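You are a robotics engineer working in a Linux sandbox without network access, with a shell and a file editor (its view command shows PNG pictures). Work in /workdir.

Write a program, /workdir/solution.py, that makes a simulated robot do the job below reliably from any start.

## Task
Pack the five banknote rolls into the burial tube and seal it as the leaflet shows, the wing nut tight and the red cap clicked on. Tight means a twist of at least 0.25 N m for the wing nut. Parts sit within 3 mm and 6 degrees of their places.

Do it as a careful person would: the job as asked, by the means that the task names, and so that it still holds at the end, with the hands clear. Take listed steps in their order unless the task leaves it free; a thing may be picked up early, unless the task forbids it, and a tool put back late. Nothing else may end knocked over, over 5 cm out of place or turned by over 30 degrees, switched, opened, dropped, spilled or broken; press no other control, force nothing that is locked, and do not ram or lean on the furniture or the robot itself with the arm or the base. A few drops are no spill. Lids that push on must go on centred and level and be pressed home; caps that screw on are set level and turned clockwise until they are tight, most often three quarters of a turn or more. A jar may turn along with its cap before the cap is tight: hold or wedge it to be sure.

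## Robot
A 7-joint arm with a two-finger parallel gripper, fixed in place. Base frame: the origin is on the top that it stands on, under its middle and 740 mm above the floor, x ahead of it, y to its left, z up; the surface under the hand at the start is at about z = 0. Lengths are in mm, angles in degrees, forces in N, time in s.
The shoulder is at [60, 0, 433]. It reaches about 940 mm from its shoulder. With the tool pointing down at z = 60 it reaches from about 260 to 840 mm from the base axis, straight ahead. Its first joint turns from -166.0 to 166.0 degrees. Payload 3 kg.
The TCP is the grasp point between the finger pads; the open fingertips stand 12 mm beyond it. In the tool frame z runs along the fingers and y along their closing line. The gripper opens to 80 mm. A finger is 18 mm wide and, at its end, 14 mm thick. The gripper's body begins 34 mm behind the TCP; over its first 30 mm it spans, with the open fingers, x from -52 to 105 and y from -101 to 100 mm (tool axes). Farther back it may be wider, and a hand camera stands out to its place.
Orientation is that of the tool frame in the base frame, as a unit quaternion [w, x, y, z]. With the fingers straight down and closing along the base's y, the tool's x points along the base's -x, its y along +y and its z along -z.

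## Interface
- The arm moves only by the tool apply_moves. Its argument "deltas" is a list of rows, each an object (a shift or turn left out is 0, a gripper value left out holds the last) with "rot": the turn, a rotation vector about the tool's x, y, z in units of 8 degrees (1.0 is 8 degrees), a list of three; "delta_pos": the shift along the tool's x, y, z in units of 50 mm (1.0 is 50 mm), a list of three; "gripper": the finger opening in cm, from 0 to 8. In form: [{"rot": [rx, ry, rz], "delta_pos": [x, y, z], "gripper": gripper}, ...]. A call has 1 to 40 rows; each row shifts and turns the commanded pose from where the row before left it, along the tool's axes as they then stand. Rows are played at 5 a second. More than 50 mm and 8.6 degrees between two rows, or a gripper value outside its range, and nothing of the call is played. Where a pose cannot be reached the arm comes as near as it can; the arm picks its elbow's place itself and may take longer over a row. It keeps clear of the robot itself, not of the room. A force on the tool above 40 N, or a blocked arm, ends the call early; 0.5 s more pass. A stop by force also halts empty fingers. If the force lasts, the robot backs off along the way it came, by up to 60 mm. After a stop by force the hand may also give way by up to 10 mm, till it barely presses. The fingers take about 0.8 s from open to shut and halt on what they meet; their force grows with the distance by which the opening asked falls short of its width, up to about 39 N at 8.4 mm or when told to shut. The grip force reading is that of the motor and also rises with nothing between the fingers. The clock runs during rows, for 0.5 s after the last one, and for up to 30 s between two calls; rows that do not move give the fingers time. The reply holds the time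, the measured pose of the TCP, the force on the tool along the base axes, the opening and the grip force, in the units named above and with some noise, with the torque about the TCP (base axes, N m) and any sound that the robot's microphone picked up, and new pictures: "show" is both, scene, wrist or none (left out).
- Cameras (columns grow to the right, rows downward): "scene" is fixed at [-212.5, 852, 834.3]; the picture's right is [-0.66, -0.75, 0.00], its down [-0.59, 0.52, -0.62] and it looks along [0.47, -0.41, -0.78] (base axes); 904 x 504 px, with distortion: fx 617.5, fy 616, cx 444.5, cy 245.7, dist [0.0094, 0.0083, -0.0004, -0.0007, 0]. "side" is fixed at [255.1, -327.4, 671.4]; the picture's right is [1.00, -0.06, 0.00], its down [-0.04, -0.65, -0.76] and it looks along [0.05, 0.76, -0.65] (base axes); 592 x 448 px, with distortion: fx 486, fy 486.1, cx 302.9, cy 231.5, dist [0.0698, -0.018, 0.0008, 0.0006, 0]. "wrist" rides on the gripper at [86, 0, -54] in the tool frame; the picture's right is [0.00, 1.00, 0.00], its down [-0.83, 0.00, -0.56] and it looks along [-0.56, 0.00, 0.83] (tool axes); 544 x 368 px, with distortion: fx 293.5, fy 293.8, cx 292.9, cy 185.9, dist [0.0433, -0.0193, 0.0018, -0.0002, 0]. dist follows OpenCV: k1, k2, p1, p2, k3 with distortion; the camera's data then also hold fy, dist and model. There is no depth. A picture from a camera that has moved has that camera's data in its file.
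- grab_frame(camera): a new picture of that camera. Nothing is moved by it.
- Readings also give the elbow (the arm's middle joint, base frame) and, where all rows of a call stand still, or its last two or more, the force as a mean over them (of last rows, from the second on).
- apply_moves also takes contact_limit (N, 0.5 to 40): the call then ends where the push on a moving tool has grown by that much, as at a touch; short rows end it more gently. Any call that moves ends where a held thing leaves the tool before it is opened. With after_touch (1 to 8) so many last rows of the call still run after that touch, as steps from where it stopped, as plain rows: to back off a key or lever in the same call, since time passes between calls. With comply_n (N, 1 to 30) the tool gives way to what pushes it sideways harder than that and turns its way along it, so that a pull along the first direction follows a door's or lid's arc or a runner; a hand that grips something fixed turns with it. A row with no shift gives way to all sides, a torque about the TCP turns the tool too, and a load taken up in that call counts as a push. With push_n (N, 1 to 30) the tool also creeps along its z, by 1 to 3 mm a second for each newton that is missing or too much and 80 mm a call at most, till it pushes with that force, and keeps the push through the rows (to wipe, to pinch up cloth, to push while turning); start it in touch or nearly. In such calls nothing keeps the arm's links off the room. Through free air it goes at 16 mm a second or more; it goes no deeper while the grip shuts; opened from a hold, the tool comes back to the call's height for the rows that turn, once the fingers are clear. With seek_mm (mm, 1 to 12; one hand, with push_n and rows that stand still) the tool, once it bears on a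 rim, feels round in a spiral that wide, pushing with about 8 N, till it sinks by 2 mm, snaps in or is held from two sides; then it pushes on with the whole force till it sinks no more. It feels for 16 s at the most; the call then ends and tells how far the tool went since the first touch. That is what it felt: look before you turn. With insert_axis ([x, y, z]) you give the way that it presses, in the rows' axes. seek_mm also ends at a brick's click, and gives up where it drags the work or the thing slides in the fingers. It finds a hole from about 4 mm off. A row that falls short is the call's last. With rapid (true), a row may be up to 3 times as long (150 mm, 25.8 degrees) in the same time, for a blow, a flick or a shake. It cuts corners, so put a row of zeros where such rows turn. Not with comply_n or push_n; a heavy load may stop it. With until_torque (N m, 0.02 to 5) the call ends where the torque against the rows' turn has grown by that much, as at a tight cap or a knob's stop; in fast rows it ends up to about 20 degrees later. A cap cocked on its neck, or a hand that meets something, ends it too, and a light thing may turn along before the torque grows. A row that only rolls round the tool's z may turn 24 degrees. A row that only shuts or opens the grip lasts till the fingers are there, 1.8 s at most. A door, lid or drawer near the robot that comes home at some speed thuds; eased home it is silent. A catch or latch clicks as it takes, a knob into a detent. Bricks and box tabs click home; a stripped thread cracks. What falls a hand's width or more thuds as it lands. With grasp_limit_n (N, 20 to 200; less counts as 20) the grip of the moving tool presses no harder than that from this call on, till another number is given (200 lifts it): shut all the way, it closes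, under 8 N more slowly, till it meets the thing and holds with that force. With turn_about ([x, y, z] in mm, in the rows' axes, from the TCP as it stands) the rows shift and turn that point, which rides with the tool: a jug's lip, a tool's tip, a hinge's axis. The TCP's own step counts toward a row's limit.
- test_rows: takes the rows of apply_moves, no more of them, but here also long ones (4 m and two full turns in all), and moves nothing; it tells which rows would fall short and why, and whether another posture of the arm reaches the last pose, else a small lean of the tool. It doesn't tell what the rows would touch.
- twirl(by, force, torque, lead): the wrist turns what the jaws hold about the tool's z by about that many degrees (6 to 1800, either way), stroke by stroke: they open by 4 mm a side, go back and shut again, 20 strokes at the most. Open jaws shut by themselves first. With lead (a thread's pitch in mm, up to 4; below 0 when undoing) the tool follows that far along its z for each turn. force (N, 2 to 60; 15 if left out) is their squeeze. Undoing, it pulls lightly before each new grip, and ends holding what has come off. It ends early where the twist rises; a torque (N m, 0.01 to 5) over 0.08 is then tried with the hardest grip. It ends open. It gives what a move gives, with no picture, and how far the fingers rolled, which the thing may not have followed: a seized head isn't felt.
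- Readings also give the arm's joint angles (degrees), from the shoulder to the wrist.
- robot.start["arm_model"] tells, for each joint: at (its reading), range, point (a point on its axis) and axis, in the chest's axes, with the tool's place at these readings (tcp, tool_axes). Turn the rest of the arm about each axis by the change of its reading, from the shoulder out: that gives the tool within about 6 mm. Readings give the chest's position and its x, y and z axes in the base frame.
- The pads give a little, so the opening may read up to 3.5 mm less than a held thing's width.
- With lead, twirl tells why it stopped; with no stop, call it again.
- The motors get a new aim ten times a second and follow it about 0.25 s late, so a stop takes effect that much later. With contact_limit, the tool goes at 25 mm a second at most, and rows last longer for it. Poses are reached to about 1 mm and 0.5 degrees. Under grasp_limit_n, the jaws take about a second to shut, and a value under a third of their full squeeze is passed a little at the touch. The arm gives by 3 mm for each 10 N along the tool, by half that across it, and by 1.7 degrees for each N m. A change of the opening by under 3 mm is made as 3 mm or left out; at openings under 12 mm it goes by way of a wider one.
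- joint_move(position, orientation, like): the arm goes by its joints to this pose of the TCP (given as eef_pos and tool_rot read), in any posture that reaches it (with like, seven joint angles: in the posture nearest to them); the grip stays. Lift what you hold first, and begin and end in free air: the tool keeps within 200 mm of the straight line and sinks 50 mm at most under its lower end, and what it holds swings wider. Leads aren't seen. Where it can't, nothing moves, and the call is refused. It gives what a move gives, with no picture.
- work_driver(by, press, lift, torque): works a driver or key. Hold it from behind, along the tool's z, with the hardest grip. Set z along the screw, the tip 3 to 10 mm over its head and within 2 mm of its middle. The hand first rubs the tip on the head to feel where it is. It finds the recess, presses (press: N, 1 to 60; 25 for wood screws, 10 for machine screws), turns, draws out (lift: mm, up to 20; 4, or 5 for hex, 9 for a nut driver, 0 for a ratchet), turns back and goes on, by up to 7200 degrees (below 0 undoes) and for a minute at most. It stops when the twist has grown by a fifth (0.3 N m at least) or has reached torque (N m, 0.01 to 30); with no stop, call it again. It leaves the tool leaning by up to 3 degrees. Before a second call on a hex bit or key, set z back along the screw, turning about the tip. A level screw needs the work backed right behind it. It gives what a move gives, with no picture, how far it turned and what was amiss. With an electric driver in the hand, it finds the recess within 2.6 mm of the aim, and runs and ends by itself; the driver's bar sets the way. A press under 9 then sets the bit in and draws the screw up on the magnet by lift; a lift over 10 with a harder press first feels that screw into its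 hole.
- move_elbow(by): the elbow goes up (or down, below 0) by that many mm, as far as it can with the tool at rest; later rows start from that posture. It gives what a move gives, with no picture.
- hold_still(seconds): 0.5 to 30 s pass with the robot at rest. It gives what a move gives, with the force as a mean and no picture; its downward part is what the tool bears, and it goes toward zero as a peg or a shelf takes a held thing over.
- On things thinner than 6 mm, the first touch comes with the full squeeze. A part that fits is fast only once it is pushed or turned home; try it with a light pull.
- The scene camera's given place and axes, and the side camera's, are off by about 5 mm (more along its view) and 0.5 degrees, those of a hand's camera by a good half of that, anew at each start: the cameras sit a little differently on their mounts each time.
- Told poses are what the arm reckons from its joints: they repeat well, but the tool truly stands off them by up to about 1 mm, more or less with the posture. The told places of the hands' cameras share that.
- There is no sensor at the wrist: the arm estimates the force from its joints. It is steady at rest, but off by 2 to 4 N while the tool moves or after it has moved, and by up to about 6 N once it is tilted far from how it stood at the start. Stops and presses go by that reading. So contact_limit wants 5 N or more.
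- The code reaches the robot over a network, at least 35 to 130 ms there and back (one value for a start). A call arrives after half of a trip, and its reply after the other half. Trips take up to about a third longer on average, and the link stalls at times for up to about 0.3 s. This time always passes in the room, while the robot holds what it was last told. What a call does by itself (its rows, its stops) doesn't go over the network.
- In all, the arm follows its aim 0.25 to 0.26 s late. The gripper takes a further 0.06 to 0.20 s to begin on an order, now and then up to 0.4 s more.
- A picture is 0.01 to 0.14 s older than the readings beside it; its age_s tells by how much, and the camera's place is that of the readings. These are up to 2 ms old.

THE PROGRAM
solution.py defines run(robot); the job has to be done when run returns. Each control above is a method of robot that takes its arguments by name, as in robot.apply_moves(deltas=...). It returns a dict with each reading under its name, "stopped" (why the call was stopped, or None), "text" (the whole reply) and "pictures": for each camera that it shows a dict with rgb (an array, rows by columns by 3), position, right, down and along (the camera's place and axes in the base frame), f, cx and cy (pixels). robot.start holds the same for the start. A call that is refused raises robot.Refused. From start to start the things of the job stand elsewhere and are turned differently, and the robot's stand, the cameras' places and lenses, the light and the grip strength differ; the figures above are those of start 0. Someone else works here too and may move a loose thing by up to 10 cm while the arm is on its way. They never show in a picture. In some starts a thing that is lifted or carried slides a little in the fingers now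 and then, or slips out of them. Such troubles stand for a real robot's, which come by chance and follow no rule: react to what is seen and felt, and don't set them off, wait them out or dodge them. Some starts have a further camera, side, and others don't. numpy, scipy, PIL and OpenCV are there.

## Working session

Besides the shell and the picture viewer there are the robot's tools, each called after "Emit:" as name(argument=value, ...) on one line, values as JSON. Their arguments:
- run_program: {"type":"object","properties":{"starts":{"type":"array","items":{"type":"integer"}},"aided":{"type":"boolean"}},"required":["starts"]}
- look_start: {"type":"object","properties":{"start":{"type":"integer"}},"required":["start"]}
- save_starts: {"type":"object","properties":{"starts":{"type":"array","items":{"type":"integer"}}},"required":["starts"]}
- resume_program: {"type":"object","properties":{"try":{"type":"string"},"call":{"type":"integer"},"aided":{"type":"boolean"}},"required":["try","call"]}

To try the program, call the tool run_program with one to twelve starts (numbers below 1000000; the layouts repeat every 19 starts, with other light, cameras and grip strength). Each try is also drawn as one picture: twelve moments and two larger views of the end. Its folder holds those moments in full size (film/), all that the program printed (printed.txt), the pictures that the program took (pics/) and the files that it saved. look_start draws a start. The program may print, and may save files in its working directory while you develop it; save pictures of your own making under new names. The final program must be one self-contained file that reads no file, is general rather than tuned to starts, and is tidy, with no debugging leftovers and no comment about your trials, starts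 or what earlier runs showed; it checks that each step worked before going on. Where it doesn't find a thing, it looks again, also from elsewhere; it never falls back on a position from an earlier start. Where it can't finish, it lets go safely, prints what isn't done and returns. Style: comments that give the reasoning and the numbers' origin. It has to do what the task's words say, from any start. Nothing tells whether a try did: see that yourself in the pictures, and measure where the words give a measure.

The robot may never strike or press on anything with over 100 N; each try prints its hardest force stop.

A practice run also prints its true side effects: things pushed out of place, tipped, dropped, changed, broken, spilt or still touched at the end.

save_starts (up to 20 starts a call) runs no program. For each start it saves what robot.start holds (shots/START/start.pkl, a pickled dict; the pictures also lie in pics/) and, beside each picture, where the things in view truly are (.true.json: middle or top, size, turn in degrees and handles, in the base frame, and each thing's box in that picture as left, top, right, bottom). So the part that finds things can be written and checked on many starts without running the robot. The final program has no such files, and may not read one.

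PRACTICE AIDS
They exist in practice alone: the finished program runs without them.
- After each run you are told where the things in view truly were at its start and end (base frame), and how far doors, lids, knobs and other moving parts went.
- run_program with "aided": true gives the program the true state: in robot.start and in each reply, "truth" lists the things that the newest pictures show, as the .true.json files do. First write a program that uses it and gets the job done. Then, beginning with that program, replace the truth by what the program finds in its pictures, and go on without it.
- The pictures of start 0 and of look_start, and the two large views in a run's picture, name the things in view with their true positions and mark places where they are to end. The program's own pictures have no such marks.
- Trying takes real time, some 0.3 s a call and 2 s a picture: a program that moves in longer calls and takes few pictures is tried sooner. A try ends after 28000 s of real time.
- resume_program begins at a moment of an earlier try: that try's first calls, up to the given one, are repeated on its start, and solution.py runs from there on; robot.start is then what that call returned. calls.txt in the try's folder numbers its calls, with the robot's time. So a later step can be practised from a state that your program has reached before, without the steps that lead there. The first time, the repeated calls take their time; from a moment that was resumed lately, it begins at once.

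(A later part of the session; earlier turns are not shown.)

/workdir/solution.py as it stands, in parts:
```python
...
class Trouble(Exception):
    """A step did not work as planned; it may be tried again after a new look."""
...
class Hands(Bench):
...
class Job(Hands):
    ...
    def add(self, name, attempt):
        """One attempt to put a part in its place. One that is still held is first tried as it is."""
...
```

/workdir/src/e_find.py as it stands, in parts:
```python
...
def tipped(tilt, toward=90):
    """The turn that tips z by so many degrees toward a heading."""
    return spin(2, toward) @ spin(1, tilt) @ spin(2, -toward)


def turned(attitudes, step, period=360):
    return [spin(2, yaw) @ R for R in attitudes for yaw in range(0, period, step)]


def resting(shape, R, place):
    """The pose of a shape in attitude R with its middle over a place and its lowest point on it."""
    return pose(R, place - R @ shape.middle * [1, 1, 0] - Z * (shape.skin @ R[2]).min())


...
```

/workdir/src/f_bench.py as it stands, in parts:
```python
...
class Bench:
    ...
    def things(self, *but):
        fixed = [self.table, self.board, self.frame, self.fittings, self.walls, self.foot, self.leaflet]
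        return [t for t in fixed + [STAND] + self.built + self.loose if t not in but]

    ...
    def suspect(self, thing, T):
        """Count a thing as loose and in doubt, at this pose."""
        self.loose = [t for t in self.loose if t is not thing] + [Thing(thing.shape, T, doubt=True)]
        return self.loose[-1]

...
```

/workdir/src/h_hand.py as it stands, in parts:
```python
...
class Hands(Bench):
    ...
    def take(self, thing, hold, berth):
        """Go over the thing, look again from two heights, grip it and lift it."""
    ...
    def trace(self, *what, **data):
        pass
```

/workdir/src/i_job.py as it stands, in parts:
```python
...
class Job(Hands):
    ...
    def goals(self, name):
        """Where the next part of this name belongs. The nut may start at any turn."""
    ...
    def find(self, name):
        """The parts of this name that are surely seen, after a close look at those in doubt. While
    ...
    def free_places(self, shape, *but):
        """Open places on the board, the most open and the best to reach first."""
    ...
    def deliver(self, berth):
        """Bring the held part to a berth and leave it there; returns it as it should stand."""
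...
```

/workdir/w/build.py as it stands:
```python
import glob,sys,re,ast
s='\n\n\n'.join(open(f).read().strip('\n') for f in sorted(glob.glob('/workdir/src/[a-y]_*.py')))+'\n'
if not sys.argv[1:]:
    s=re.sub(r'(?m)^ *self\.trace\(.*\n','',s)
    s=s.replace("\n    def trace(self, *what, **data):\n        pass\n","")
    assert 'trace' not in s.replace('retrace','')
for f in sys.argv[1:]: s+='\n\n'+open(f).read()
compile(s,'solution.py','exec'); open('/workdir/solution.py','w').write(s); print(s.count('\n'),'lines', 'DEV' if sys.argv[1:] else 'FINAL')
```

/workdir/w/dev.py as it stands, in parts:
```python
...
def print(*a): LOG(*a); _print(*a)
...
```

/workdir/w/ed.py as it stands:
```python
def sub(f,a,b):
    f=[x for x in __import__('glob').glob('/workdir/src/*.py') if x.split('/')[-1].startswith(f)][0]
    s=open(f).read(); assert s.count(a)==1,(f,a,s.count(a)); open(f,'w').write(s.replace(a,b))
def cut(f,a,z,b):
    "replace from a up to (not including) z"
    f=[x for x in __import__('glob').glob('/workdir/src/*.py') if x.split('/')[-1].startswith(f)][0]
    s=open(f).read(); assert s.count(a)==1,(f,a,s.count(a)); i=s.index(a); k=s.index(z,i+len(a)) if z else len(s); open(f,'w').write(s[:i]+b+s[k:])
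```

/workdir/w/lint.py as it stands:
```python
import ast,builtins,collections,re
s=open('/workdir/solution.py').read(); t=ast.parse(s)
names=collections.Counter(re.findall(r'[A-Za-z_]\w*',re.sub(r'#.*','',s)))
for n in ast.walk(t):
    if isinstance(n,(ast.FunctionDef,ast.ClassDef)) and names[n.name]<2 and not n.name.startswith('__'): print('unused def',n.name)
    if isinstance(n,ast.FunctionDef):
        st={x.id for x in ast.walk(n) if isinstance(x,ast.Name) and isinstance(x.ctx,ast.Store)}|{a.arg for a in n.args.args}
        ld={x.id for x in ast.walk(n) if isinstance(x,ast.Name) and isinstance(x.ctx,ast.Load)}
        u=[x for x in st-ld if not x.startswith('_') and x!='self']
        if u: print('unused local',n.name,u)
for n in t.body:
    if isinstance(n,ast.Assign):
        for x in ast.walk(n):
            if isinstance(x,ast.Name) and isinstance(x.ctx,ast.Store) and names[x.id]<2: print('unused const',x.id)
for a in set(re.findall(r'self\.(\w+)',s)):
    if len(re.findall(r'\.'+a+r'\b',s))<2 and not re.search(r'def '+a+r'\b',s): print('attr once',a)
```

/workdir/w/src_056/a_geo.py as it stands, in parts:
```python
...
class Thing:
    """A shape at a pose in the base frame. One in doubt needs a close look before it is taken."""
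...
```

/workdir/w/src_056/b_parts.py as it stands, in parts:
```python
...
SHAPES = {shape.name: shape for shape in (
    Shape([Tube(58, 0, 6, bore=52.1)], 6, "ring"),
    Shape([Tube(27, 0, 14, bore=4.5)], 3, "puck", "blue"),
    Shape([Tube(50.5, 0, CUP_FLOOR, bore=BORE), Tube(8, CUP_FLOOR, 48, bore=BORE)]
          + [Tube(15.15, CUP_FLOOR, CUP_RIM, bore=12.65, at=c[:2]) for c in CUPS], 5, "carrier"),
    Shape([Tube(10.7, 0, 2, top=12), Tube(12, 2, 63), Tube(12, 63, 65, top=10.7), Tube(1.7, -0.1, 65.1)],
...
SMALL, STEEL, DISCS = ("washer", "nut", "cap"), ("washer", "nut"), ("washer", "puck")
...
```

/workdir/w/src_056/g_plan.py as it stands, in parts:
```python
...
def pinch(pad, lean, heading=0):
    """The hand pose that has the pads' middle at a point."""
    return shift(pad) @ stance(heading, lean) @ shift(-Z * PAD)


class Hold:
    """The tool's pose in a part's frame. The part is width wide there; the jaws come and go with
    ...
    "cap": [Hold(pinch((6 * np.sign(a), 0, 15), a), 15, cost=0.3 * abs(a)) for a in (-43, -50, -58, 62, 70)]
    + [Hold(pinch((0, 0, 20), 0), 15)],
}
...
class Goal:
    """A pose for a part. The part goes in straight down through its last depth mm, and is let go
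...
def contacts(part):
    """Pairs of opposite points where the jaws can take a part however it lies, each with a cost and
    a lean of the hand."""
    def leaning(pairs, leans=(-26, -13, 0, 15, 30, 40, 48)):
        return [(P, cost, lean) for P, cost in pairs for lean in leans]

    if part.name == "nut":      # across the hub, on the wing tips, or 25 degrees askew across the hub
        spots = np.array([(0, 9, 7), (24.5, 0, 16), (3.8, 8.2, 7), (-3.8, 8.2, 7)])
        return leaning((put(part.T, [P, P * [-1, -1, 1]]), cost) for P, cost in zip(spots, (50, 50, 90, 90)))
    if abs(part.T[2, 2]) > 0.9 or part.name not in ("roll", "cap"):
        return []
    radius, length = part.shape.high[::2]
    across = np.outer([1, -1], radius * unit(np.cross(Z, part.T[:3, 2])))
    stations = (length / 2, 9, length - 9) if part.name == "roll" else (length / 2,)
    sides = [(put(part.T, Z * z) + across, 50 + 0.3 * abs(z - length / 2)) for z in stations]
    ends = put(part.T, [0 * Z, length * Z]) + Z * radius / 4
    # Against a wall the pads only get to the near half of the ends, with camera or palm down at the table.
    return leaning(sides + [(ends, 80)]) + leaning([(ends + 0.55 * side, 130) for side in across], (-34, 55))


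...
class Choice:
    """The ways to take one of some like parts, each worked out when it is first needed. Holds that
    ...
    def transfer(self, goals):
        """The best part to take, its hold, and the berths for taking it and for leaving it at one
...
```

```bash
cd /workdir; cat > w/twist.py <<'EOF'

# practice-only harness: pretends once for each part that it is not recognised in the hand
_study=Hands.study_load
TW=set()
def _s(self,view):
    _study(self,view)
    if self.held.name not in TW:
        TW.add(self.held.name); self.twisted=True
        raise Trouble("pretend twisted")
Hands.study_load=_s
_add=Job.add
def _a(self,name,attempt):
    return _add(self,name,0 if self.twisted and self.held else attempt)
Job.add=_a
EOF
python3 w/build.py w/dev.py; python3 w/lint.py; wc -l solution.py
```

```text
2508 lines DEV
unused def restore
unused local limbs ['eye', 'pitch']
2508 solution.py
```

Emit:
run_program(starts=[194,196])

```text
start 194: the program ran to its end; ended at 899 s after 435 calls; force stops 0; side effects: none; picture: runs/058_start194/film.png
truly, at the start (base frame, mm): seal ring middle [388.0, 160.0, 17.0], turned -90.0 degrees; drying puck middle [226.0, -51.0, 15.0], turned 175.0 degrees; roll carrier middle [240.0, 170.0, 32.0], turned -90.0 degrees; orange banknote roll middle [286.0, 392.0, 12.0], turned -8.0 degrees; orange banknote roll middle [373.0, 295.0, 41.0], turned -90.0 degrees; orange banknote roll middle [318.0, 295.0, 41.0], turned -90.0 degrees; orange banknote roll middle [361.0, 349.0, 41.0], turned -147.0 degrees; orange banknote roll middle [377.0, 398.0, 12.0], turned 2.0 degrees; drain pipe middle [375.0, -185.0, 63.0], turned 9.0 degrees; tube lid middle [240.0, -175.0, 24.0], turned -90.0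 degrees; sealing washer middle [387.0, -295.0, 13.0], turned -114.0 degrees; wing nut middle [494.0, -330.0, 9.0], turned 85.0 degrees; rod cap middle [209.0, -385.0, 7.0], turned -1.0 degrees; burial tube leaflet middle [583.0, 0.0, 133.0], turned -90.0 degrees; tube foot middle [348.0, 0.0, 101.0], turned -90.0 degrees; green parts board middle [318.0, 0.0, 8.0], turned -90.0 degrees
truly, at the end (base frame, mm): seal ring middle [348.0, 1.0, 21.0], turned -160.0 degrees; drying puck middle [348.0, -1.0, 39.0], turned -153.0 degrees; roll carrier middle [347.0, 0.0, 70.0], turned -91.0 degrees; orange banknote roll middle [357.0, -33.0, 83.0], turned 95.0 degrees; orange banknote roll middle [359.0, 33.0, 83.0], turned -107.0 degrees; orange banknote roll middle [319.0, -20.0, 83.0], turned 124.0 degrees; orange banknote roll middle [320.0, 21.0, 83.0], turned -109.0 degrees; orange banknote roll middle [381.0, -1.0, 83.0], turned -126.0 degrees; drain pipe middle [348.0, 0.0, 79.0], turned 27.0 degrees; tube lid middle [348.0, 1.0, 140.0], turned -41.0 degrees; sealing washer middle [348.0, 0.0, 160.0], turned -80.0 degrees; wing nut middle [348.0, 0.0, 176.0], turned -152.0 degrees; rod cap middle [348.0, 0.0, 197.0], turned 105.0 degrees; tube foot middle [348.0, 0.0, 101.0], turned -91.0 degrees; green parts board middle [318.0, 0.0, 8.0], turned -90.0 degrees; burial tube leaflet middle [583.0, 0.0, 133.0], turned -90.0 degrees
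Trouble with the roll: the hand did not arrive (stopped in row 8: the held thing left the tool; the commanded pose is now the measured one).
Trouble with the pipe: the pipe is not where it was.
The nut resists with 0.58 N m.
   #429 SOUND ['heard: snap']
The cap has clicked.
The tube is packed and sealed.

start 196: the program ran to its end; ended at 757 s after 371 calls; force stops 0; side effects: none; picture: runs/058_start196/film.png
truly, at the start (base frame, mm): seal ring middle [388.0, 210.0, 17.0], turned -90.0 degrees; drying puck middle [218.0, 120.0, 15.0], turned -90.0 degrees; roll carrier middle [240.0, 220.0, 32.0], turned -90.0 degrees; orange banknote roll middle [465.0, 385.0, 41.0], turned 9.0 degrees; orange banknote roll middle [373.0, 345.0, 41.0], turned -90.0 degrees; orange banknote roll middle [320.0, 382.0, 41.0], turned 22.0 degrees; orange banknote roll middle [262.0, 377.0, 41.0], turned 32.0 degrees; orange banknote roll middle [170.0, 345.0, 41.0], turned 18.0 degrees; drain pipe middle [388.0, -121.0, 63.0], turned -139.0 degrees; tube lid middle [240.0, -125.0, 24.0], turned -90.0 degrees; sealing washer middle [262.0, -305.0, 11.0], turned 112.0 degrees; wing nut middle [441.0, -285.0, 19.0], turned 178.0 degrees; rod cap middle [317.0, -297.0, 15.0], turned 17.0 degrees; burial tube leaflet middle [583.0, 50.0, 133.0], turned -90.0 degrees; tube foot middle [348.0, 50.0, 101.0], turned -90.0 degrees; green parts board middle [318.0, 50.0, 8.0], turned -90.0 degrees
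truly, at the end (base frame, mm): seal ring middle [348.0, 51.0, 21.0], turned -129.0 degrees; drying puck middle [348.0, 51.0, 39.0], turned -80.0 degrees; roll carrier middle [348.0, 50.0, 70.0], turned -90.0 degrees; orange banknote roll middle [384.0, 50.0, 83.0], turned -31.0 degrees; orange banknote roll middle [321.0, 30.0, 83.0], turned 139.0 degrees; orange banknote roll middle [359.0, 84.0, 83.0], turned -8.0 degrees; orange banknote roll middle [359.0, 17.0, 83.0], turned -52.0 degrees; orange banknote roll middle [320.0, 70.0, 83.0], turned 49.0 degrees; drain pipe middle [348.0, 50.0, 79.0], turned -128.0 degrees; tube lid middle [348.0, 50.0, 140.0], turned -71.0 degrees; sealing washer middle [348.0, 50.0, 160.0], turned 20.0 degrees; wing nut middle [348.0, 50.0, 176.0], turned -136.0 degrees; rod cap middle [348.0, 50.0, 197.0], turned -39.0 degrees; tube foot middle [348.0, 50.0, 101.0], turned -91.0 degrees; green parts board middle [318.0, 50.0, 8.0], turned -90.0 degrees; burial tube leaflet middle [583.0, 50.0, 133.0], turned -90.0 degrees
The nut resists with 0.56 N m.
   #368 SOUND ['heard: snap']
The cap has clicked.
The tube is packed and sealed.
```

```bash
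cd /workdir; python3 w/build.py w/dev.py w/twist.py; tail -15 solution.py
```

```text
2524 lines DEV


# practice-only harness: pretends once for each part that it is not recognised in the hand
_study=Hands.study_load
TW=set()
def _s(self,view):
    _study(self,view)
    if self.held.name not in TW:
        TW.add(self.held.name); self.twisted=True
        raise Trouble("pretend twisted")
Hands.study_load=_s
_add=Job.add
def _a(self,name,attempt):
    return _add(self,name,0 if self.twisted and self.held else attempt)
Job.add=_a
```

Emit:
run_program(starts=[196,203], aided=true)

```text
start 196: the program ran to its end; ended at 1568 s after 667 calls; force stops 0; side effects: none; picture: runs/059_start196/film.png
truly, at the start (base frame, mm): seal ring middle [388.0, 210.0, 17.0], turned -90.0 degrees; drying puck middle [218.0, 120.0, 15.0], turned -90.0 degrees; roll carrier middle [240.0, 220.0, 32.0], turned -90.0 degrees; orange banknote roll middle [465.0, 385.0, 41.0], turned 9.0 degrees; orange banknote roll middle [373.0, 345.0, 41.0], turned -90.0 degrees; orange banknote roll middle [320.0, 382.0, 41.0], turned 22.0 degrees; orange banknote roll middle [262.0, 377.0, 41.0], turned 32.0 degrees; orange banknote roll middle [170.0, 345.0, 41.0], turned 18.0 degrees; drain pipe middle [388.0, -121.0, 63.0], turned -139.0 degrees; tube lid middle [240.0, -125.0, 24.0], turned -90.0 degrees; sealing washer middle [262.0, -305.0, 11.0], turned 112.0 degrees; wing nut middle [441.0, -285.0, 19.0], turned 178.0 degrees; rod cap middle [317.0, -297.0, 15.0], turned 17.0 degrees; burial tube leaflet middle [583.0, 50.0, 133.0], turned -90.0 degrees; tube foot middle [348.0, 50.0, 101.0], turned -90.0 degrees; green parts board middle [318.0, 50.0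, 8.0], turned -90.0 degrees
truly, at the end (base frame, mm): seal ring middle [348.0, 50.0, 21.0], turned -161.0 degrees; drying puck middle [349.0, 50.0, 39.0], turned -64.0 degrees; roll carrier middle [348.0, 50.0, 70.0], turned -90.0 degrees; orange banknote roll middle [384.0, 50.0, 83.0], turned -33.0 degrees; orange banknote roll middle [320.0, 70.0, 83.0], turned 3.0 degrees; orange banknote roll middle [359.0, 84.0, 83.0], turned -14.0 degrees; orange banknote roll middle [360.0, 17.0, 83.0], turned -50.0 degrees; orange banknote roll middle [320.0, 30.0, 83.0], turned -179.0 degrees; drain pipe middle [348.0, 50.0, 79.0], turned -135.0 degrees; tube lid middle [348.0, 50.0, 140.0], turned -36.0 degrees; sealing washer middle [348.0, 49.0, 160.0], turned 162.0 degrees; wing nut middle [348.0, 50.0, 176.0], turned -133.0 degrees; rod cap middle [348.0, 50.0, 197.0], turned -95.0 degrees; tube foot middle [348.0, 50.0, 101.0], turned -91.0 degrees; green parts board middle [318.0, 50.0, 8.0], turned -90.0 degrees; burial tube leaflet middle [583.0, 50.0, 133.0], turned -90.0 degrees
Trouble with the ring: pretend twisted.
Trouble with the puck: the puck is not between the fingers.
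Trouble with the puck: pretend twisted.
Trouble with the carrier: pretend twisted.
Trouble with the roll: pretend twisted.
Trouble with the pipe: pretend twisted.
Trouble with the lid: pretend twisted.
Trouble with the washer: the hand did not arrive (stopped in row 7: the held thing left the tool; the commanded pose is now the measured one).
Trouble with the washer: pretend twisted.
Trouble with the nut: pretend twisted.
The nut resists with 0.71 N m.
   #604 SOUND ['heard: thud']
Trouble with the cap: the arm was stopped on its way (the held thing left the tool; the commanded pose is now the measured one).
Trouble with the cap: pretend twisted.
   #661 SOUND ['heard: snap']
The cap has clicked.
The tube is packed and sealed.

start 203: the program ran to its end; ended at 1552 s after 631 calls; force stops 0; side effects: none; picture: runs/059_start203/film.png
truly, at the start (base frame, mm): seal ring middle [388.0, -40.0, 17.0], turned -90.0 degrees; drying puck middle [218.0, -130.0, 15.0], turned -90.0 degrees; roll carrier middle [240.0, -30.0, 32.0], turned -90.0 degrees; orange banknote roll middle [428.0, 95.0, 41.0], turned -90.0 degrees; orange banknote roll middle [398.0, 139.0, 41.0], turned -93.0 degrees; orange banknote roll middle [356.0, 196.0, 12.0], turned 179.0 degrees; orange banknote roll middle [307.0, 130.0, 41.0], turned 85.0 degrees; orange banknote roll middle [525.0, 63.0, 12.0], turned -80.0 degrees; drain pipe middle [388.0, -360.0, 63.0], turned -90.0 degrees; tube lid middle [240.0, -375.0, 24.0], turned -90.0 degrees; sealing washer middle [375.0, -539.0, 13.0], turned -90.0 degrees; wing nut middle [294.0, -528.0, 19.0], turned 148.0 degrees; rod cap middle [265.0, -595.0, 8.0], turned -52.0 degrees; tube foot middle [348.0,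 -200.0, 101.0], turned -90.0 degrees; green parts board middle [318.0, -200.0, 8.0], turned -90.0 degrees; burial tube leaflet middle [583.0, -200.0, 133.0], turned -90.0 degrees
truly, at the end (base frame, mm): seal ring middle [348.0, -199.0, 21.0], turned 174.0 degrees; drying puck middle [347.0, -200.0, 39.0], turned -67.0 degrees; roll carrier middle [347.0, -200.0, 70.0], turned -162.0 degrees; orange banknote roll middle [319.0, -221.0, 83.0], turned 165.0 degrees; orange banknote roll middle [319.0, -180.0, 83.0], turned -48.0 degrees; orange banknote roll middle [358.0, -233.0, 83.0], turned -76.0 degrees; orange banknote roll middle [359.0, -166.0, 83.0], turned 78.0 degrees; orange banknote roll middle [382.0, -200.0, 83.0], turned -166.0 degrees; drain pipe middle [348.0, -200.0, 79.0], turned -62.0 degrees; tube lid middle [348.0, -200.0, 140.0], turned -61.0 degrees; sealing washer middle [348.0, -200.0, 160.0], turned 53.0 degrees; wing nut middle [348.0, -200.0, 176.0], turned 169.0 degrees; rod cap middle [348.0, -200.0, 197.0], turned -61.0 degrees; tube foot middle [348.0, -200.0, 101.0], turned -90.0 degrees; green parts board middle [318.0, -200.0, 8.0], turned -90.0 degrees; burial tube leaflet middle [583.0, -200.0, 133.0], turned -90.0 degrees
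Trouble with the ring: pretend twisted.
Trouble with the puck: pretend twisted.
Trouble with the carrier: pretend twisted.
Trouble with the roll: pretend twisted.
Trouble with the pipe: pretend twisted.
Trouble with the lid: pretend twisted.
Trouble with the washer: pretend twisted.
Trouble with the nut: pretend twisted.
The nut resists with 0.60 N m.
Trouble with the cap: pretend twisted.
   #627 SOUND ['heard: snap']
The cap has clicked.
The tube is packed and sealed.
```

```bash
cd /workdir; python3 w/build.py; grep -h "put back" runs/059_start*/log.txt | cut -c1-140; cat w/t83.py
```

```text
2423 lines FINAL
#33 87s put back p[333.6 221.1  27.8] w5.0 g44.7 F[-0.7  1.5  3.9] off[-0.2 -1.2  0.8] 
#91 214s put back p[211.3  21.2  27.8] w51.8 g44.7 F[2.5 4.3 2.3] off[-0.3 -0.2 -0.2] 
#140 315s put back p[243.4 220.9  58. ] w14.2 g44.8 F[ 0.6 -0.6  3.5] off[-0.1 -0.3  4.9] 
#180 416s put back p[172.1 349.9  63.3] w23.0 g26.2 F[-0.3  0.3  5.7] off[-0.1  0.6  0.1] 
#324 771s put back p[372.7 -69.5 115.3] w3.8 g44.8 F[1.6 1.4 4.1] off[0.4 0.2 0.2] 
#364 863s put back p[ 242.5 -127.2   42.5] w42.2 g41.4 F[ 0.6  3.7 -0.7] off[-0.3  0.5  1.5] 
#426 1012s put back p[ 261.5 -294.7   24.6] w28.5 g45.3 F[1.9 4.2 0.8] off[-1.4  1.4  0.6] 
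#475 1142s put back p[ 440.4 -285.1   28.1] w48.3 g45.0 F[ 1.3  2.8 -0.3] off[-0.   1.6  0.2] 
#629 1499s put back p[ 357.4 -125.4   24.2] w14.2 g26.5 F[-0.2  1.7  3. ] off[-0.2 -0.1  1.6] 
#33 92s put back p[334.4 -27.2  28.5] w5.0 g21.9 F[-1.2 -0.4  1.8] off[ 0.3 -0.5  1.5] 
#75 200s put back p[ 220.4 -133.6   24.8] w53.3 g22.0 F[-1.   0.   2.8] off[-0.5  0.3 -0.2] 
#121 291s put back p[243.3 -31.9  53. ] w14.6 g22.3 F[-0.1  1.2  2.6] off[ 0.1 -0.1 -0.1] 
#169 416s put back p[429.7  96.1  69.3] w22.9 g22.3 F[-0.4 -0.5 -0.2] off[-0.7 -0.2 -0. ] 
#338 854s put back p[ 391.5 -306.   114.7] w4.0 g22.2 F[-1.   0.9  0.4] off[-0.3 -0.2 -0.4] 
#379 948s put back p[ 242.6 -379.3   40.7] w43.1 g22.2 F[-0.3  1.3  3. ] off[ 0.1 -0.5 -0.3] 
#424 1045s put back p[ 377.3 -539.5   23.7] w28.5 g21.9 F[-0.9 -1.4  1.3] off[ 0.7 -0.5  0.7] 
#470 1162s put back p[ 295.1 -527.7   21.7] w18.3 g22.1 F[-0.1 -0.1  2.2] off[ 0.  -0.2  0. ] 
#594 1479s put back p[ 262.9 -595.6   17.1] w13.9 g21.6 F[0.  0.1 2.8] off[ 0.3  1.7 -0.3] 
# coverage: a fallen part in each resting attitude at random places: is there a chain of moves to its goal?
import os; os.environ['OMP_NUM_THREADS']=os.environ['OPENBLAS_NUM_THREADS']='1'
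from off import *
from multiprocessing import Pool
cv2.setNumThreads(1)
ORDER=['ring','puck','carrier','roll','pipe','lid','washer','nut','cap']
ATT={'nut':{'up':np.eye(3),'126':tipped(126),'hub+':tipped(90)@spin(2,16),'hub-':tipped(90)@spin(2,-16)},'cap':{'up':np.eye(3),'90':tipped(90)},
 'washer':{'up':np.eye(3),'90':tipped(90),'180':tipped(180)},'puck':{'up':np.eye(3),'90':tipped(90),'180':tipped(180)},'lid':{'up':np.eye(3)},'ring':{'up':np.eye(3)},'carrier':{'up':np.eye(3)},'pipe':{'up':np.eye(3),'90':tipped(90)},'roll':{'up':np.eye(3),'90':tipped(90)}}
FILES=[states(r,s)[0] for r,s in ((53,165),(53,170),(53,238),(53,241),(53,242),(53,244),(53,245),(53,246),(53,248),(53,249))]+[f for s in (209,216,217,205) for r in (34,42) for f in states(r,s)[:1]]
def case(a):
    name,att,seed=a; rng=np.random.default_rng(seed); f=FILES[seed%len(FILES)]; b=bench_of(f); S=SHAPES[name]; k=ORDER.index(name)
    home=[t.middle for t in b.loose+b.built if t.name==name][0] if name!='ring' else put(b.board.T,[70,160,0])
    b.loose=[Thing(t.shape,t.T) for t in b.loose if ORDER.index(t.name)>k]
    b.built=[Thing(SHAPES[n],b.foot.T@shift(Z*(NUT_DOWN if n=='nut' else SEATS[n]))) for n in ORDER[:k] if n!='roll']
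    for _ in range(500):
        p=home+(b.foot.middle-home)*rng.uniform(0,1)**2+rng.normal(size=3)*70; p[2]=b.level(p)
        t=Thing(S,resting(S,spin(2,rng.uniform(0,360))@ATT[name][att],p))
        if gap(t.skin+Z*.5,b.things())>0 and gap(t.middle[None],b.things(b.table,b.board))>5 and all(gap(o.skin,[t])>0 for o in b.loose): break
    b.loose.append(t); b.fallen={name}; loc=put(inv(b.board.T),t.middle).round()[:2]; goals=b.goals(name); T0=t.T
    for n in range(4):
        c=Choice([t],b.things(),b.arm.q)
        if c.transfer(goals): return name,att,n,loc,f,T0
        pl=b.stopover(S,c.transfer,goals,t)
        if not pl:
            pipes=[x for x in b.loose if x.name=='pipe' and x is not t]
            if gap(t.skin,pipes,far=100)<100: b.loose.remove(pipes[0]); continue
            return name,att,'take' if not any(c.take(p_,h) for _,h,p_ in c.ways) else 'leave',loc,f,T0
        b.loose.remove(t); t=Thing(S,pl[3].goal.T@pl[3].turned_by)
        if name in DISCS and 90<tilt_of(t.T)<110: t=Thing(S,resting(S,tipped(90,heading_of(t.T[:,2])),t.middle*[1,1,0]+Z*8))
        b.loose.append(t)
    return name,att,'loop',loc,f,T0
if __name__=='__main__':
    import collections
    N=int(sys.argv[1]); names=sys.argv[2:] or ORDER; R=[]
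    with Pool() as P:
        for name in names:
            for att in ATT[name]:
                r=P.map(case,[(name,att,s) for s in range(N)],1); R+=r
                print(name,att,dict(collections.Counter(x[2] for x in r)),' '.join(f"{x[2][:2]}({x[3][0]:.0f},{x[3][1]:.0f})" for x in r if isinstance(x[2],str)),flush=True)
    pickle.dump(R,open('cover.pkl','wb'))
```

```bash
cd /workdir/w; cat > t84.py <<'EOF'
from t83 import *
if __name__=='__main__':
    with Pool(2) as P:
        r=P.map(case,[('cap','up',s) for s in range(28)],1)
    for s,x in enumerate(r): print(s,x[2],x[3],x[4])
EOF
timeout 500 python3 t84.py; cat off.py | head -40
```

```text
0 0 [ -29. -190.] /workdir/runs/053_start165/state034.pkl
1 0 [ -23. -224.] /workdir/runs/053_start170/state034.pkl
2 0 [ -14. -345.] /workdir/runs/053_start238/state034.pkl
3 0 [-231. -362.] /workdir/runs/053_start241/state034.pkl
4 take [29. 81.] /workdir/runs/053_start242/state034.pkl
5 0 [ -32. -139.] /workdir/runs/053_start244/state034.pkl
6 loop [ 156. -419.] /workdir/runs/053_start245/state034.pkl
7 0 [ -40. -223.] /workdir/runs/053_start246/state034.pkl
8 0 [  41. -482.] /workdir/runs/053_start248/state034.pkl
9 0 [  75. -194.] /workdir/runs/053_start249/state034.pkl
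10 take [-12. -80.] /workdir/runs/034_start209/state027.pkl
11 0 [  71. -248.] /workdir/runs/042_start216/state034.pkl
12 0 [ 104. -275.] /workdir/runs/042_start217/state034.pkl
13 0 [-171.  -17.] /workdir/runs/034_start205/state029.pkl
14 0 [ -64. -232.] /workdir/runs/053_start165/state034.pkl
15 0 [   7. -274.] /workdir/runs/053_start170/state034.pkl
16 0 [ -19. -135.] /workdir/runs/053_start238/state034.pkl
17 0 [  30. -150.] /workdir/runs/053_start241/state034.pkl
18 0 [  41. -221.] /workdir/runs/053_start242/state034.pkl
19 0 [ 171. -255.] /workdir/runs/053_start244/state034.pkl
20 loop [ 115. -214.] /workdir/runs/053_start245/state034.pkl
21 0 [  77. -255.] /workdir/runs/053_start246/state034.pkl
22 0 [  44. -462.] /workdir/runs/053_start248/state034.pkl
23 0 [ 105. -171.] /workdir/runs/053_start249/state034.pkl
24 0 [ 145. -339.] /workdir/runs/034_start209/state027.pkl
25 0 [ -24. -367.] /workdir/runs/042_start216/state034.pkl
26 take [-180. -184.] /workdir/runs/042_start217/state034.pkl
27 0 [ 113. -103.] /workdir/runs/034_start205/state029.pkl
# offline helpers: a bench from a saved state, and the views of a run
from lib import *
def states(run,s): return sorted(glob.glob(f'/workdir/runs/{run:03d}_start{s}/state*.pkl'))
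class Stub:
    class Refused(Exception): pass
    start=tr.start(0)
def bench_of(f):
    st=pickle.load(open(f,'rb')); b=Job(Stub); A=np.array
    b.mount,b.camera=st['mount'],st['camera']; b.lay_out(st['board']); b.foot=Thing(FOOT,st['foot']); b.leaflet=Thing(LEAFLET,st['leaflet'])
    b.loose,b.built=([Thing(SHAPES[x[0]],x[1],*x[2:]) for x in st[k]] for k in('loose','built')); b.shunned=[]; b.n=st['n']
    return b
def wfiles(run,s): return sorted(glob.glob(f'/workdir/runs/{run:03d}_start{s}/pics/*_wrist.png'),key=lambda f:int(f.split('/')[-1][:-10]))
def wview(f,b,width=0):
    v=View(pic(f),b.mount); tool=v.told@inv(b.camera); v.clear=v.without([put(tool,k.corners) for k in fingers(width)+fingers(80)],2); v.f=f; return v
def facing(files,b,p,n=2):
    out=[]
    for f in files:
        d=json.load(open(f[:-4]+'.json')); r=np.array(p)-d['position']; out.append((norm(r)*(1+8*(1-unit(r)@d['along'])),f))
    return [f for _,f in sorted(out)[:n]]
def bench_from(run,s):
    "replay the survey's calibration from a run's first pictures"
    F=wfiles(run,s); b=Job(Stub); V=[View(pic(f)) for f in F[:9]]
    if F[0].endswith('000_wrist.png'): V=V[1:]
    V=V[:8]
    for v in V: v.clear=v.without([put(v.told@inv(b.camera),k.corners) for k in fingers(80)],2)
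    B=rough_board(V[:5]); r=np.arange(-21,22,3); B=best_motion(Thing(BOARD,B),slides(B,r,r,np.arange(-3,3.1,.75)),V[:5],[])[1].T
    b.mount,B,miss=calibrate(V,B,[STAND]); b.lay_out(B); b.find_leaflet(V); b.foot=fit(b.foot,V[-3:],[],[.6,.6,0,0,0,0],(2,1.5)); b.V=V
    return b
```

```bash
cd /workdir/w; cat > e27.py <<'EOF'
from ed import *
sub('g_','''    + [Hold(pinch((0, 0, 20), 0), 15)],''','''    + [Hold(pinch((0, 0, 20), a), 15, cost=abs(a)) for a in (0, 10, -10, 20, -20)],''')
EOF
python3 e27.py; cd ..; python3 w/build.py; cd w; timeout 500 python3 t84.py | awk '{print $1,$2,$3,$4,$5}' | tr '\n' ';'
```

```text
2423 lines FINAL
0 0 [ -29. -190.];1 0 [ -23. -224.];2 0 [ -14. -345.];3 0 [-231. -362.] /workdir/runs/053_start241/state034.pkl;4 take [29. 81.] /workdir/runs/053_start242/state034.pkl;5 0 [ -32. -139.];6 0 [ 156. -419.];7 0 [ -40. -223.];8 0 [ 41. -482.];9 0 [ 75. -194.];10 take [-12. -80.] /workdir/runs/034_start209/state027.pkl;11 0 [ 71. -248.];12 0 [ 104. -275.];13 0 [-171. -17.] /workdir/runs/034_start205/state029.pkl;14 0 [ -64. -232.];15 0 [ 7. -274.];16 0 [ -19. -135.];17 0 [ 30. -150.];18 0 [ 41. -221.];19 0 [ 171. -255.];20 0 [ 115. -214.];21 0 [ 77. -255.];22 0 [ 44. -462.];23 0 [ 105. -171.];24 0 [ 145. -339.];25 0 [ -24. -367.];26 take [-180. -184.] /workdir/runs/042_start217/state034.pkl;27 0 [ 113. -103.];
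```

```bash
cd /workdir/w; timeout 1700 python3 t83.py 28 lid ring carrier pipe washer puck > o1.txt 2>&1; cat o1.txt
```

```text
Still running in the background as job /tmp/bash_jobs.1000/319b5c6b2def (pid 13731).
```

```bash
cd /workdir/w; cat o1.txt
```

```text
lid up {0: 26, 'take': 2} ta(-140,-100) ta(-144,-275)
ring up {0: 21, 1: 2, 'take': 4, 'leave': 1} ta(136,306) le(124,30) ta(171,2) ta(-134,73) ta(217,279)
carrier up {0: 28} 
pipe up {0: 28} 
pipe 90 {'take': 11, 0: 16, 1: 1} ta(46,-216) ta(62,-195) ta(39,-155) ta(56,-155) ta(56,-150) ta(48,-188) ta(76,-142) ta(38,-193) ta(80,-198) ta(69,-193) ta(53,-132)
washer up {0: 27, 'take': 1} ta(186,-228)
washer 90 {'take': 16, 0: 12} ta(37,-156) ta(9,-132) ta(-116,-144) ta(210,-429) ta(70,-180) ta(162,-261) ta(124,-224) ta(96,-294) ta(122,-276) ta(58,-141) ta(61,-134) ta(-117,-246) ta(-24,-88) ta(94,-141) ta(-165,-143) ta(135,-87)
washer 180 {1: 26, 'take': 1, 2: 1} ta(186,-228)
puck up {0: 20, 1: 6, 'take': 2} ta(-133,-26) ta(-143,-58)
puck 90 {'take': 15, 1: 5, 0: 8} ta(-56,87) ta(-101,11) ta(-84,-28) ta(-278,99) ta(-125,71) ta(-109,7) ta(7,85) ta(-76,-80) ta(132,37) ta(-120,-36) ta(-84,88) ta(-7,87) ta(124,66) ta(-96,16) ta(-62,-19)
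puck 180 {1: 19, 2: 2, 'take': 7} ta(-125,71) ta(-143,-57) ta(-135,-90) ta(-84,88) ta(-133,-26) ta(-143,-58) ta(-124,-44)
```

```bash
cd /workdir/w; cat > e28.py <<'EOF'
from ed import *
sub('g_','''part.name not in ("roll", "cap"):
        return []''','''part.name not in ("roll", "cap", *DISCS):
        return []''')
EOF
python3 e28.py; cd ..; python3 w/build.py; cd w; cat > t84.py <<'EOF'
from t83 import *
if __name__=='__main__':
    with Pool(2) as P:
      for n in ('washer','puck'):
        r=P.map(case,[(n,'90',s) for s in range(28)],1)
        print(n,[(x[2],*x[3].astype(int).tolist()) for x in r],flush=True)
EOF
timeout 560 python3 t84.py
```

```text
2423 lines FINAL
washer [(1, 37, -156), (0, 141, -226), (1, 9, -132), (0, -122, -307), (0, -83, -289), (1, -116, -144), (0, 210, -429), (0, 95, -225), (0, 120, -400), (0, 70, -180), (0, -17, -83), (1, 162, -261), (1, 124, -224), (0, 96, -294), (0, -30, -215), (1, 122, -276), (1, 58, -141), (1, 61, -134), (1, -117, -246), (0, -25, -268), (0, 186, -228), (1, -24, -88), (0, 121, -383), (0, 94, -141), (0, 94, -376), (0, 67, -381), ('take', -165, -143), ('take', 135, -87)]
puck [(0, -56, 87), (1, -101, 11), (0, -84, -28), ('take', -278, 99), (1, -125, 71), (1, -109, 7), (1, 77, -175), (0, 7, 85), (0, -76, -80), (1, 21, -105), (0, -69, -2), (0, 12, 149), (0, -19, 118), (0, -218, 85), (0, -79, -88), (1, 132, 37), ('take', -120, -36), (0, -107, 3), (1, -84, 88), (1, -7, 87), (0, 13, 103), (0, 124, 66), (0, -69, -72), (1, -96, 16), (1, -62, -19), (0, -82, 25), (0, -280, 134), (0, 18, 104)]
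```

```bash
cd /workdir; cat > w/edge.py <<'EOF'

# practice-only harness: stands the discs on edge, facing the awkward way, and the cap upright
TW=set()
_add=Job.add
def _move(self,name,choice,rests):
    for r in rests:
        plan=choice.transfer([r])
        if plan:
            self.trace("HARNESS",hold=plan[1]); self.take(*plan[:3]); t=self.deliver(plan[3]); self.fallen.add(name); self.suspect(t,t.T); return True
    print('harness: no plan',name)
def _a(self,name,attempt):
    if name in DISCS and name not in TW:
        TW.add(name); S=SHAPES[name]; parts=self.find(name)
        rests=[Goal(resting(S,R,p),fall=(0,2)) for p in self.free_places(S,*parts) for R in turned([tipped(90),tipped(84),tipped(80)],60)]
        if _move(self,name,Choice(parts,self.things(),self.arm.q),rests):
            parts=self.find(name); c=Choice(parts,self.things(),self.arm.q); c.ways=[w for w in c.ways if w[1].width<20]
            _move(self,name,c,(r for r in rests if abs(r.T[2,2])<.01 and not Choice([Thing(S,r.T)],self.things(*parts),self.arm.q).transfer(self.goals(name))))
    if name=='cap' and name not in TW:
        TW.add(name); parts=self.find(name)
        _move(self,name,Choice(parts,self.things(),self.arm.q),self.rests(SHAPES[name],*parts))
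    return _add(self,name,attempt)
Job.add=_a
EOF
python3 w/build.py w/dev.py w/edge.py
```

```text
2532 lines DEV
```

Emit:
run_program(starts=[245,226,202,204], aided=true)

```text
start 245: the program ran to its end; ended at 1277 s after 576 calls; force stops 0; side effects: none; picture: runs/060_start245/film.png
truly, at the start (base frame, mm): seal ring middle [388.0, 210.0, 17.0], turned -90.0 degrees; drying puck middle [238.0, 55.0, 15.0], turned -80.0 degrees; roll carrier middle [240.0, 220.0, 32.0], turned -90.0 degrees; orange banknote roll middle [415.0, 458.0, 33.0], turned -127.0 degrees; orange banknote roll middle [512.0, 308.0, 12.0], turned -88.0 degrees; orange banknote roll middle [242.0, 387.0, 41.0], turned 23.0 degrees; orange banknote roll middle [263.0, 345.0, 41.0], turned -90.0 degrees; orange banknote roll middle [135.0, 436.0, 12.0], turned 43.0 degrees; drain pipe middle [394.0, -140.0, 63.0], turned -69.0 degrees; tube lid middle [240.0, -125.0, 24.0], turned -90.0 degrees; sealing washer middle [426.0, -304.0, 11.0], turned 13.0 degrees; wing nut middle [191.0, -290.0, 19.0], turned 140.0 degrees; rod cap middle [349.0, -289.0, 16.0], turned 123.0 degrees
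truly, at the end (base frame, mm): seal ring middle [348.0, 51.0, 21.0], turned -162.0 degrees; drying puck middle [348.0, 50.0, 39.0], turned -129.0 degrees; roll carrier middle [348.0, 50.0, 70.0], turned -89.0 degrees; orange banknote roll middle [358.0, 84.0, 83.0], turned -156.0 degrees; orange banknote roll middle [382.0, 50.0, 83.0], turned 104.0 degrees; orange banknote roll middle [319.0, 70.0, 83.0], turned 43.0 degrees; orange banknote roll middle [359.0, 17.0, 83.0], turned -172.0 degrees; orange banknote roll middle [320.0, 29.0, 83.0], turned -46.0 degrees; drain pipe middle [348.0, 50.0, 79.0], turned -79.0 degrees; tube lid middle [348.0, 49.0, 140.0], turned -71.0 degrees; sealing washer middle [348.0, 50.0, 160.0], turned 76.0 degrees; wing nut middle [348.0, 50.0, 176.0], turned -152.0 degrees; rod cap middle [348.0, 50.0, 197.0], turned 1.0 degrees; tube foot middle [348.0, 50.0, 101.0], turned -91.0 degrees; green parts board middle [318.0, 50.0, 8.0], turned -90.0 degrees; burial tube leaflet middle [583.0, 50.0, 133.0], turned -90.0 degrees
Trouble with the roll: the roll does not go down to its place.
The nut resists with 0.76 N m.
   #571 SOUND ['heard: snap']
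The cap has clicked.
The tube is packed and sealed.

start 226: the program ran to its end; ended at 1491 s after 623 calls; force stops 0; side effects: none; picture: runs/060_start226/film.png
truly, at the start (base frame, mm): seal ring middle [388.0, 210.0, 17.0], turned -90.0 degrees; drying puck middle [238.0, 55.0, 15.0], turned -80.0 degrees; roll carrier middle [240.0, 220.0, 32.0], turned -90.0 degrees; orange banknote roll middle [414.0, 458.0, 33.0], turned -127.0 degrees; orange banknote roll middle [512.0, 308.0, 12.0], turned -88.0 degrees; orange banknote roll middle [242.0, 387.0, 41.0], turned 23.0 degrees; orange banknote roll middle [263.0, 345.0, 41.0], turned -90.0 degrees; orange banknote roll middle [135.0, 436.0, 12.0], turned 43.0 degrees; drain pipe middle [394.0, -140.0, 63.0], turned -69.0 degrees; tube lid middle [240.0, -125.0, 24.0], turned -90.0 degrees; sealing washer middle [426.0, -304.0, 11.0], turned 13.0 degrees; wing nut middle [191.0, -290.0, 19.0], turned 140.0 degrees; rod cap middle [349.0, -289.0, 16.0], turned 123.0 degrees; green parts board middle [318.0, 50.0, 8.0], turned -90.0 degrees; tube foot middle [348.0, 50.0, 101.0], turned -90.0 degrees
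truly, at the end (base frame, mm): seal ring middle [348.0, 51.0, 21.0], turned -129.0 degrees; drying puck middle [348.0, 49.0, 39.0], turned 17.0 degrees; roll carrier middle [347.0, 50.0, 70.0], turned -90.0 degrees; orange banknote roll middle [358.0, 17.0, 83.0], turned 151.0 degrees; orange banknote roll middle [358.0, 84.0, 83.0], turned 179.0 degrees; orange banknote roll middle [319.0, 29.0, 83.0], turned -118.0 degrees; orange banknote roll middle [319.0, 70.0, 83.0], turned -50.0 degrees; drain pipe middle [347.0, 50.0, 79.0], turned -50.0 degrees; tube lid middle [347.0, 51.0, 140.0], turned -50.0 degrees; sealing washer middle [348.0, 51.0, 160.0], turned -27.0 degrees; wing nut middle [348.0, 50.0, 176.0], turned -135.0 degrees; rod cap middle [348.0, 50.0, 197.0], turned -6.0 degrees; tube foot middle [348.0, 50.0, 101.0], turned -91.0 degrees; green parts board middle [318.0, 50.0, 8.0], turned -90.0 degrees; burial tube leaflet middle [583.0, 50.0, 133.0], turned -90.0 degrees
Trouble with the roll: the hand did not arrive (stopped in row 6: the held thing left the tool; the commanded pose is now the measured one).
   #222 SOUND ['heard: thud']
Trouble with the roll: the arm was stopped on its way (the held thing left the tool; the commanded pose is now the measured one).
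The nut resists with 0.57 N m.
   #617 SOUND ['heard: snap']
The cap has clicked.
The tube is packed and sealed.

start 202: the program ran to its end; ended at 1214 s after 533 calls; force stops 0; side effects: none; picture: runs/060_start202/film.png
truly, at the start (base frame, mm): seal ring middle [388.0, 160.0, 17.0], turned -90.0 degrees; drying puck middle [218.0, 70.0, 15.0], turned -90.0 degrees; roll carrier middle [240.0, 170.0, 32.0], turned -90.0 degrees; orange banknote roll middle [208.0, 296.0, 41.0], turned 88.0 degrees; orange banknote roll middle [286.0, 394.0, 12.0], turned 0.0 degrees; orange banknote roll middle [342.0, 318.0, 41.0], turned -40.0 degrees; orange banknote roll middle [196.0, 344.0, 41.0], turned 3.0 degrees; orange banknote roll middle [440.0, 342.0, 41.0], turned -27.0 degrees; drain pipe middle [388.0, -160.0, 63.0], turned -90.0 degrees; tube lid middle [240.0, -175.0, 24.0], turned -90.0 degrees; sealing washer middle [413.0, -295.0, 13.0], turned -90.0 degrees; wing nut middle [393.0, -349.0, 19.0], turned -113.0 degrees; rod cap middle [480.0, -265.0, 7.0], turned 0.0 degrees; burial tube leaflet middle [582.0, 17.0, 133.0], turned -89.0 degrees; tube foot middle [348.0, 0.0, 101.0], turned -90.0 degrees; green parts board middle [318.0, 0.0, 8.0], turned -90.0 degrees
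truly, at the end (base frame, mm): seal ring middle [347.0, 0.0, 21.0], turned -161.0 degrees; drying puck middle [348.0, 0.0, 39.0], turned -55.0 degrees; roll carrier middle [347.0, 0.0, 70.0], turned -90.0 degrees; orange banknote roll middle [320.0, -21.0, 83.0], turned -62.0 degrees; orange banknote roll middle [382.0, 0.0, 83.0], turned 124.0 degrees; orange banknote roll middle [358.0, 33.0, 83.0], turned -70.0 degrees; orange banknote roll middle [320.0, 20.0, 83.0], turned 23.0 degrees; orange banknote roll middle [359.0, -33.0, 83.0], turned -87.0 degrees; drain pipe middle [348.0, 1.0, 79.0], turned -80.0 degrees; tube lid middle [348.0, 0.0, 140.0], turned -42.0 degrees; sealing washer middle [348.0, 1.0, 160.0], turned -8.0 degrees; wing nut middle [348.0, 0.0, 176.0], turned -137.0 degrees; rod cap middle [348.0, 0.0, 197.0], turned -15.0 degrees; tube foot middle [348.0, 0.0, 101.0], turned -91.0 degrees; green parts board middle [318.0, 0.0, 8.0], turned -90.0 degrees; burial tube leaflet middle [582.0, 17.0, 133.0], turned -89.0 degrees
   #281 SOUND ['heard: thud']
Trouble with the lid: the hand did not arrive (stopped in row 7: the held thing left the tool; the commanded pose is now the measured one).
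Trouble with the washer: the hand did not arrive (stopped in row 6: the held thing left the tool; the commanded pose is now the measured one).
The nut resists with 0.55 N m.
   #530 SOUND ['heard: snap']
The cap has clicked.
The tube is packed and sealed.

start 204: the program ran to its end; ended at 1271 s after 580 calls; force stops 0; side effects: none; picture: runs/060_start204/film.png
truly, at the start (base frame, mm): seal ring middle [388.0, 210.0, 17.0], turned -90.0 degrees; drying puck middle [218.0, 120.0, 15.0], turned -90.0 degrees; roll carrier middle [240.0, 220.0, 32.0], turned -90.0 degrees; orange banknote roll middle [115.0, 348.0, 12.0], turned 90.0 degrees; orange banknote roll middle [467.0, 295.0, 41.0], turned 12.0 degrees; orange banknote roll middle [346.0, 351.0, 41.0], turned 34.0 degrees; orange banknote roll middle [399.0, 382.0, 41.0], turned 80.0 degrees; orange banknote roll middle [285.0, 434.0, 12.0], turned -7.0 degrees; drain pipe middle [397.0, -97.0, 63.0], turned -17.0 degrees; tube lid middle [240.0, -125.0, 24.0], turned -90.0 degrees; sealing washer middle [267.0, -299.0, 13.0], turned -157.0 degrees; wing nut middle [402.0, -248.0, 19.0], turned 84.0 degrees; rod cap middle [454.0, -268.0, 15.0], turned -97.0 degrees; burial tube leaflet middle [583.0, 50.0, 133.0], turned -90.0 degrees; tube foot middle [348.0, 50.0, 101.0], turned -90.0 degrees; green parts board middle [318.0, 50.0, 8.0], turned -90.0 degrees
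truly, at the end (base frame, mm): seal ring middle [347.0, 50.0, 21.0], turned -130.0 degrees; drying puck middle [349.0, 50.0, 39.0], turned -164.0 degrees; roll carrier middle [347.0, 50.0, 70.0], turned -92.0 degrees; orange banknote roll middle [357.0, 17.0, 83.0], turned -90.0 degrees; orange banknote roll middle [319.0, 30.0, 83.0], turned -139.0 degrees; orange banknote roll middle [320.0, 72.0, 83.0], turned 130.0 degrees; orange banknote roll middle [358.0, 83.0, 83.0], turned 128.0 degrees; drain pipe middle [348.0, 50.0, 79.0], turned 4.0 degrees; tube lid middle [348.0, 49.0, 140.0], turned -51.0 degrees; sealing washer middle [348.0, 50.0, 160.0], turned -50.0 degrees; wing nut middle [348.0, 50.0, 176.0], turned 58.0 degrees; rod cap middle [348.0, 50.0, 197.0], turned -42.0 degrees; tube foot middle [348.0, 50.0, 101.0], turned -91.0 degrees; green parts board middle [318.0, 50.0, 8.0], turned -90.0 degrees; burial tube leaflet middle [583.0, 50.0, 133.0], turned -90.0 degrees
The nut resists with 0.61 N m.
   #571 SOUND ['heard: snap']
The cap has clicked.
The tube is packed and sealed.
```

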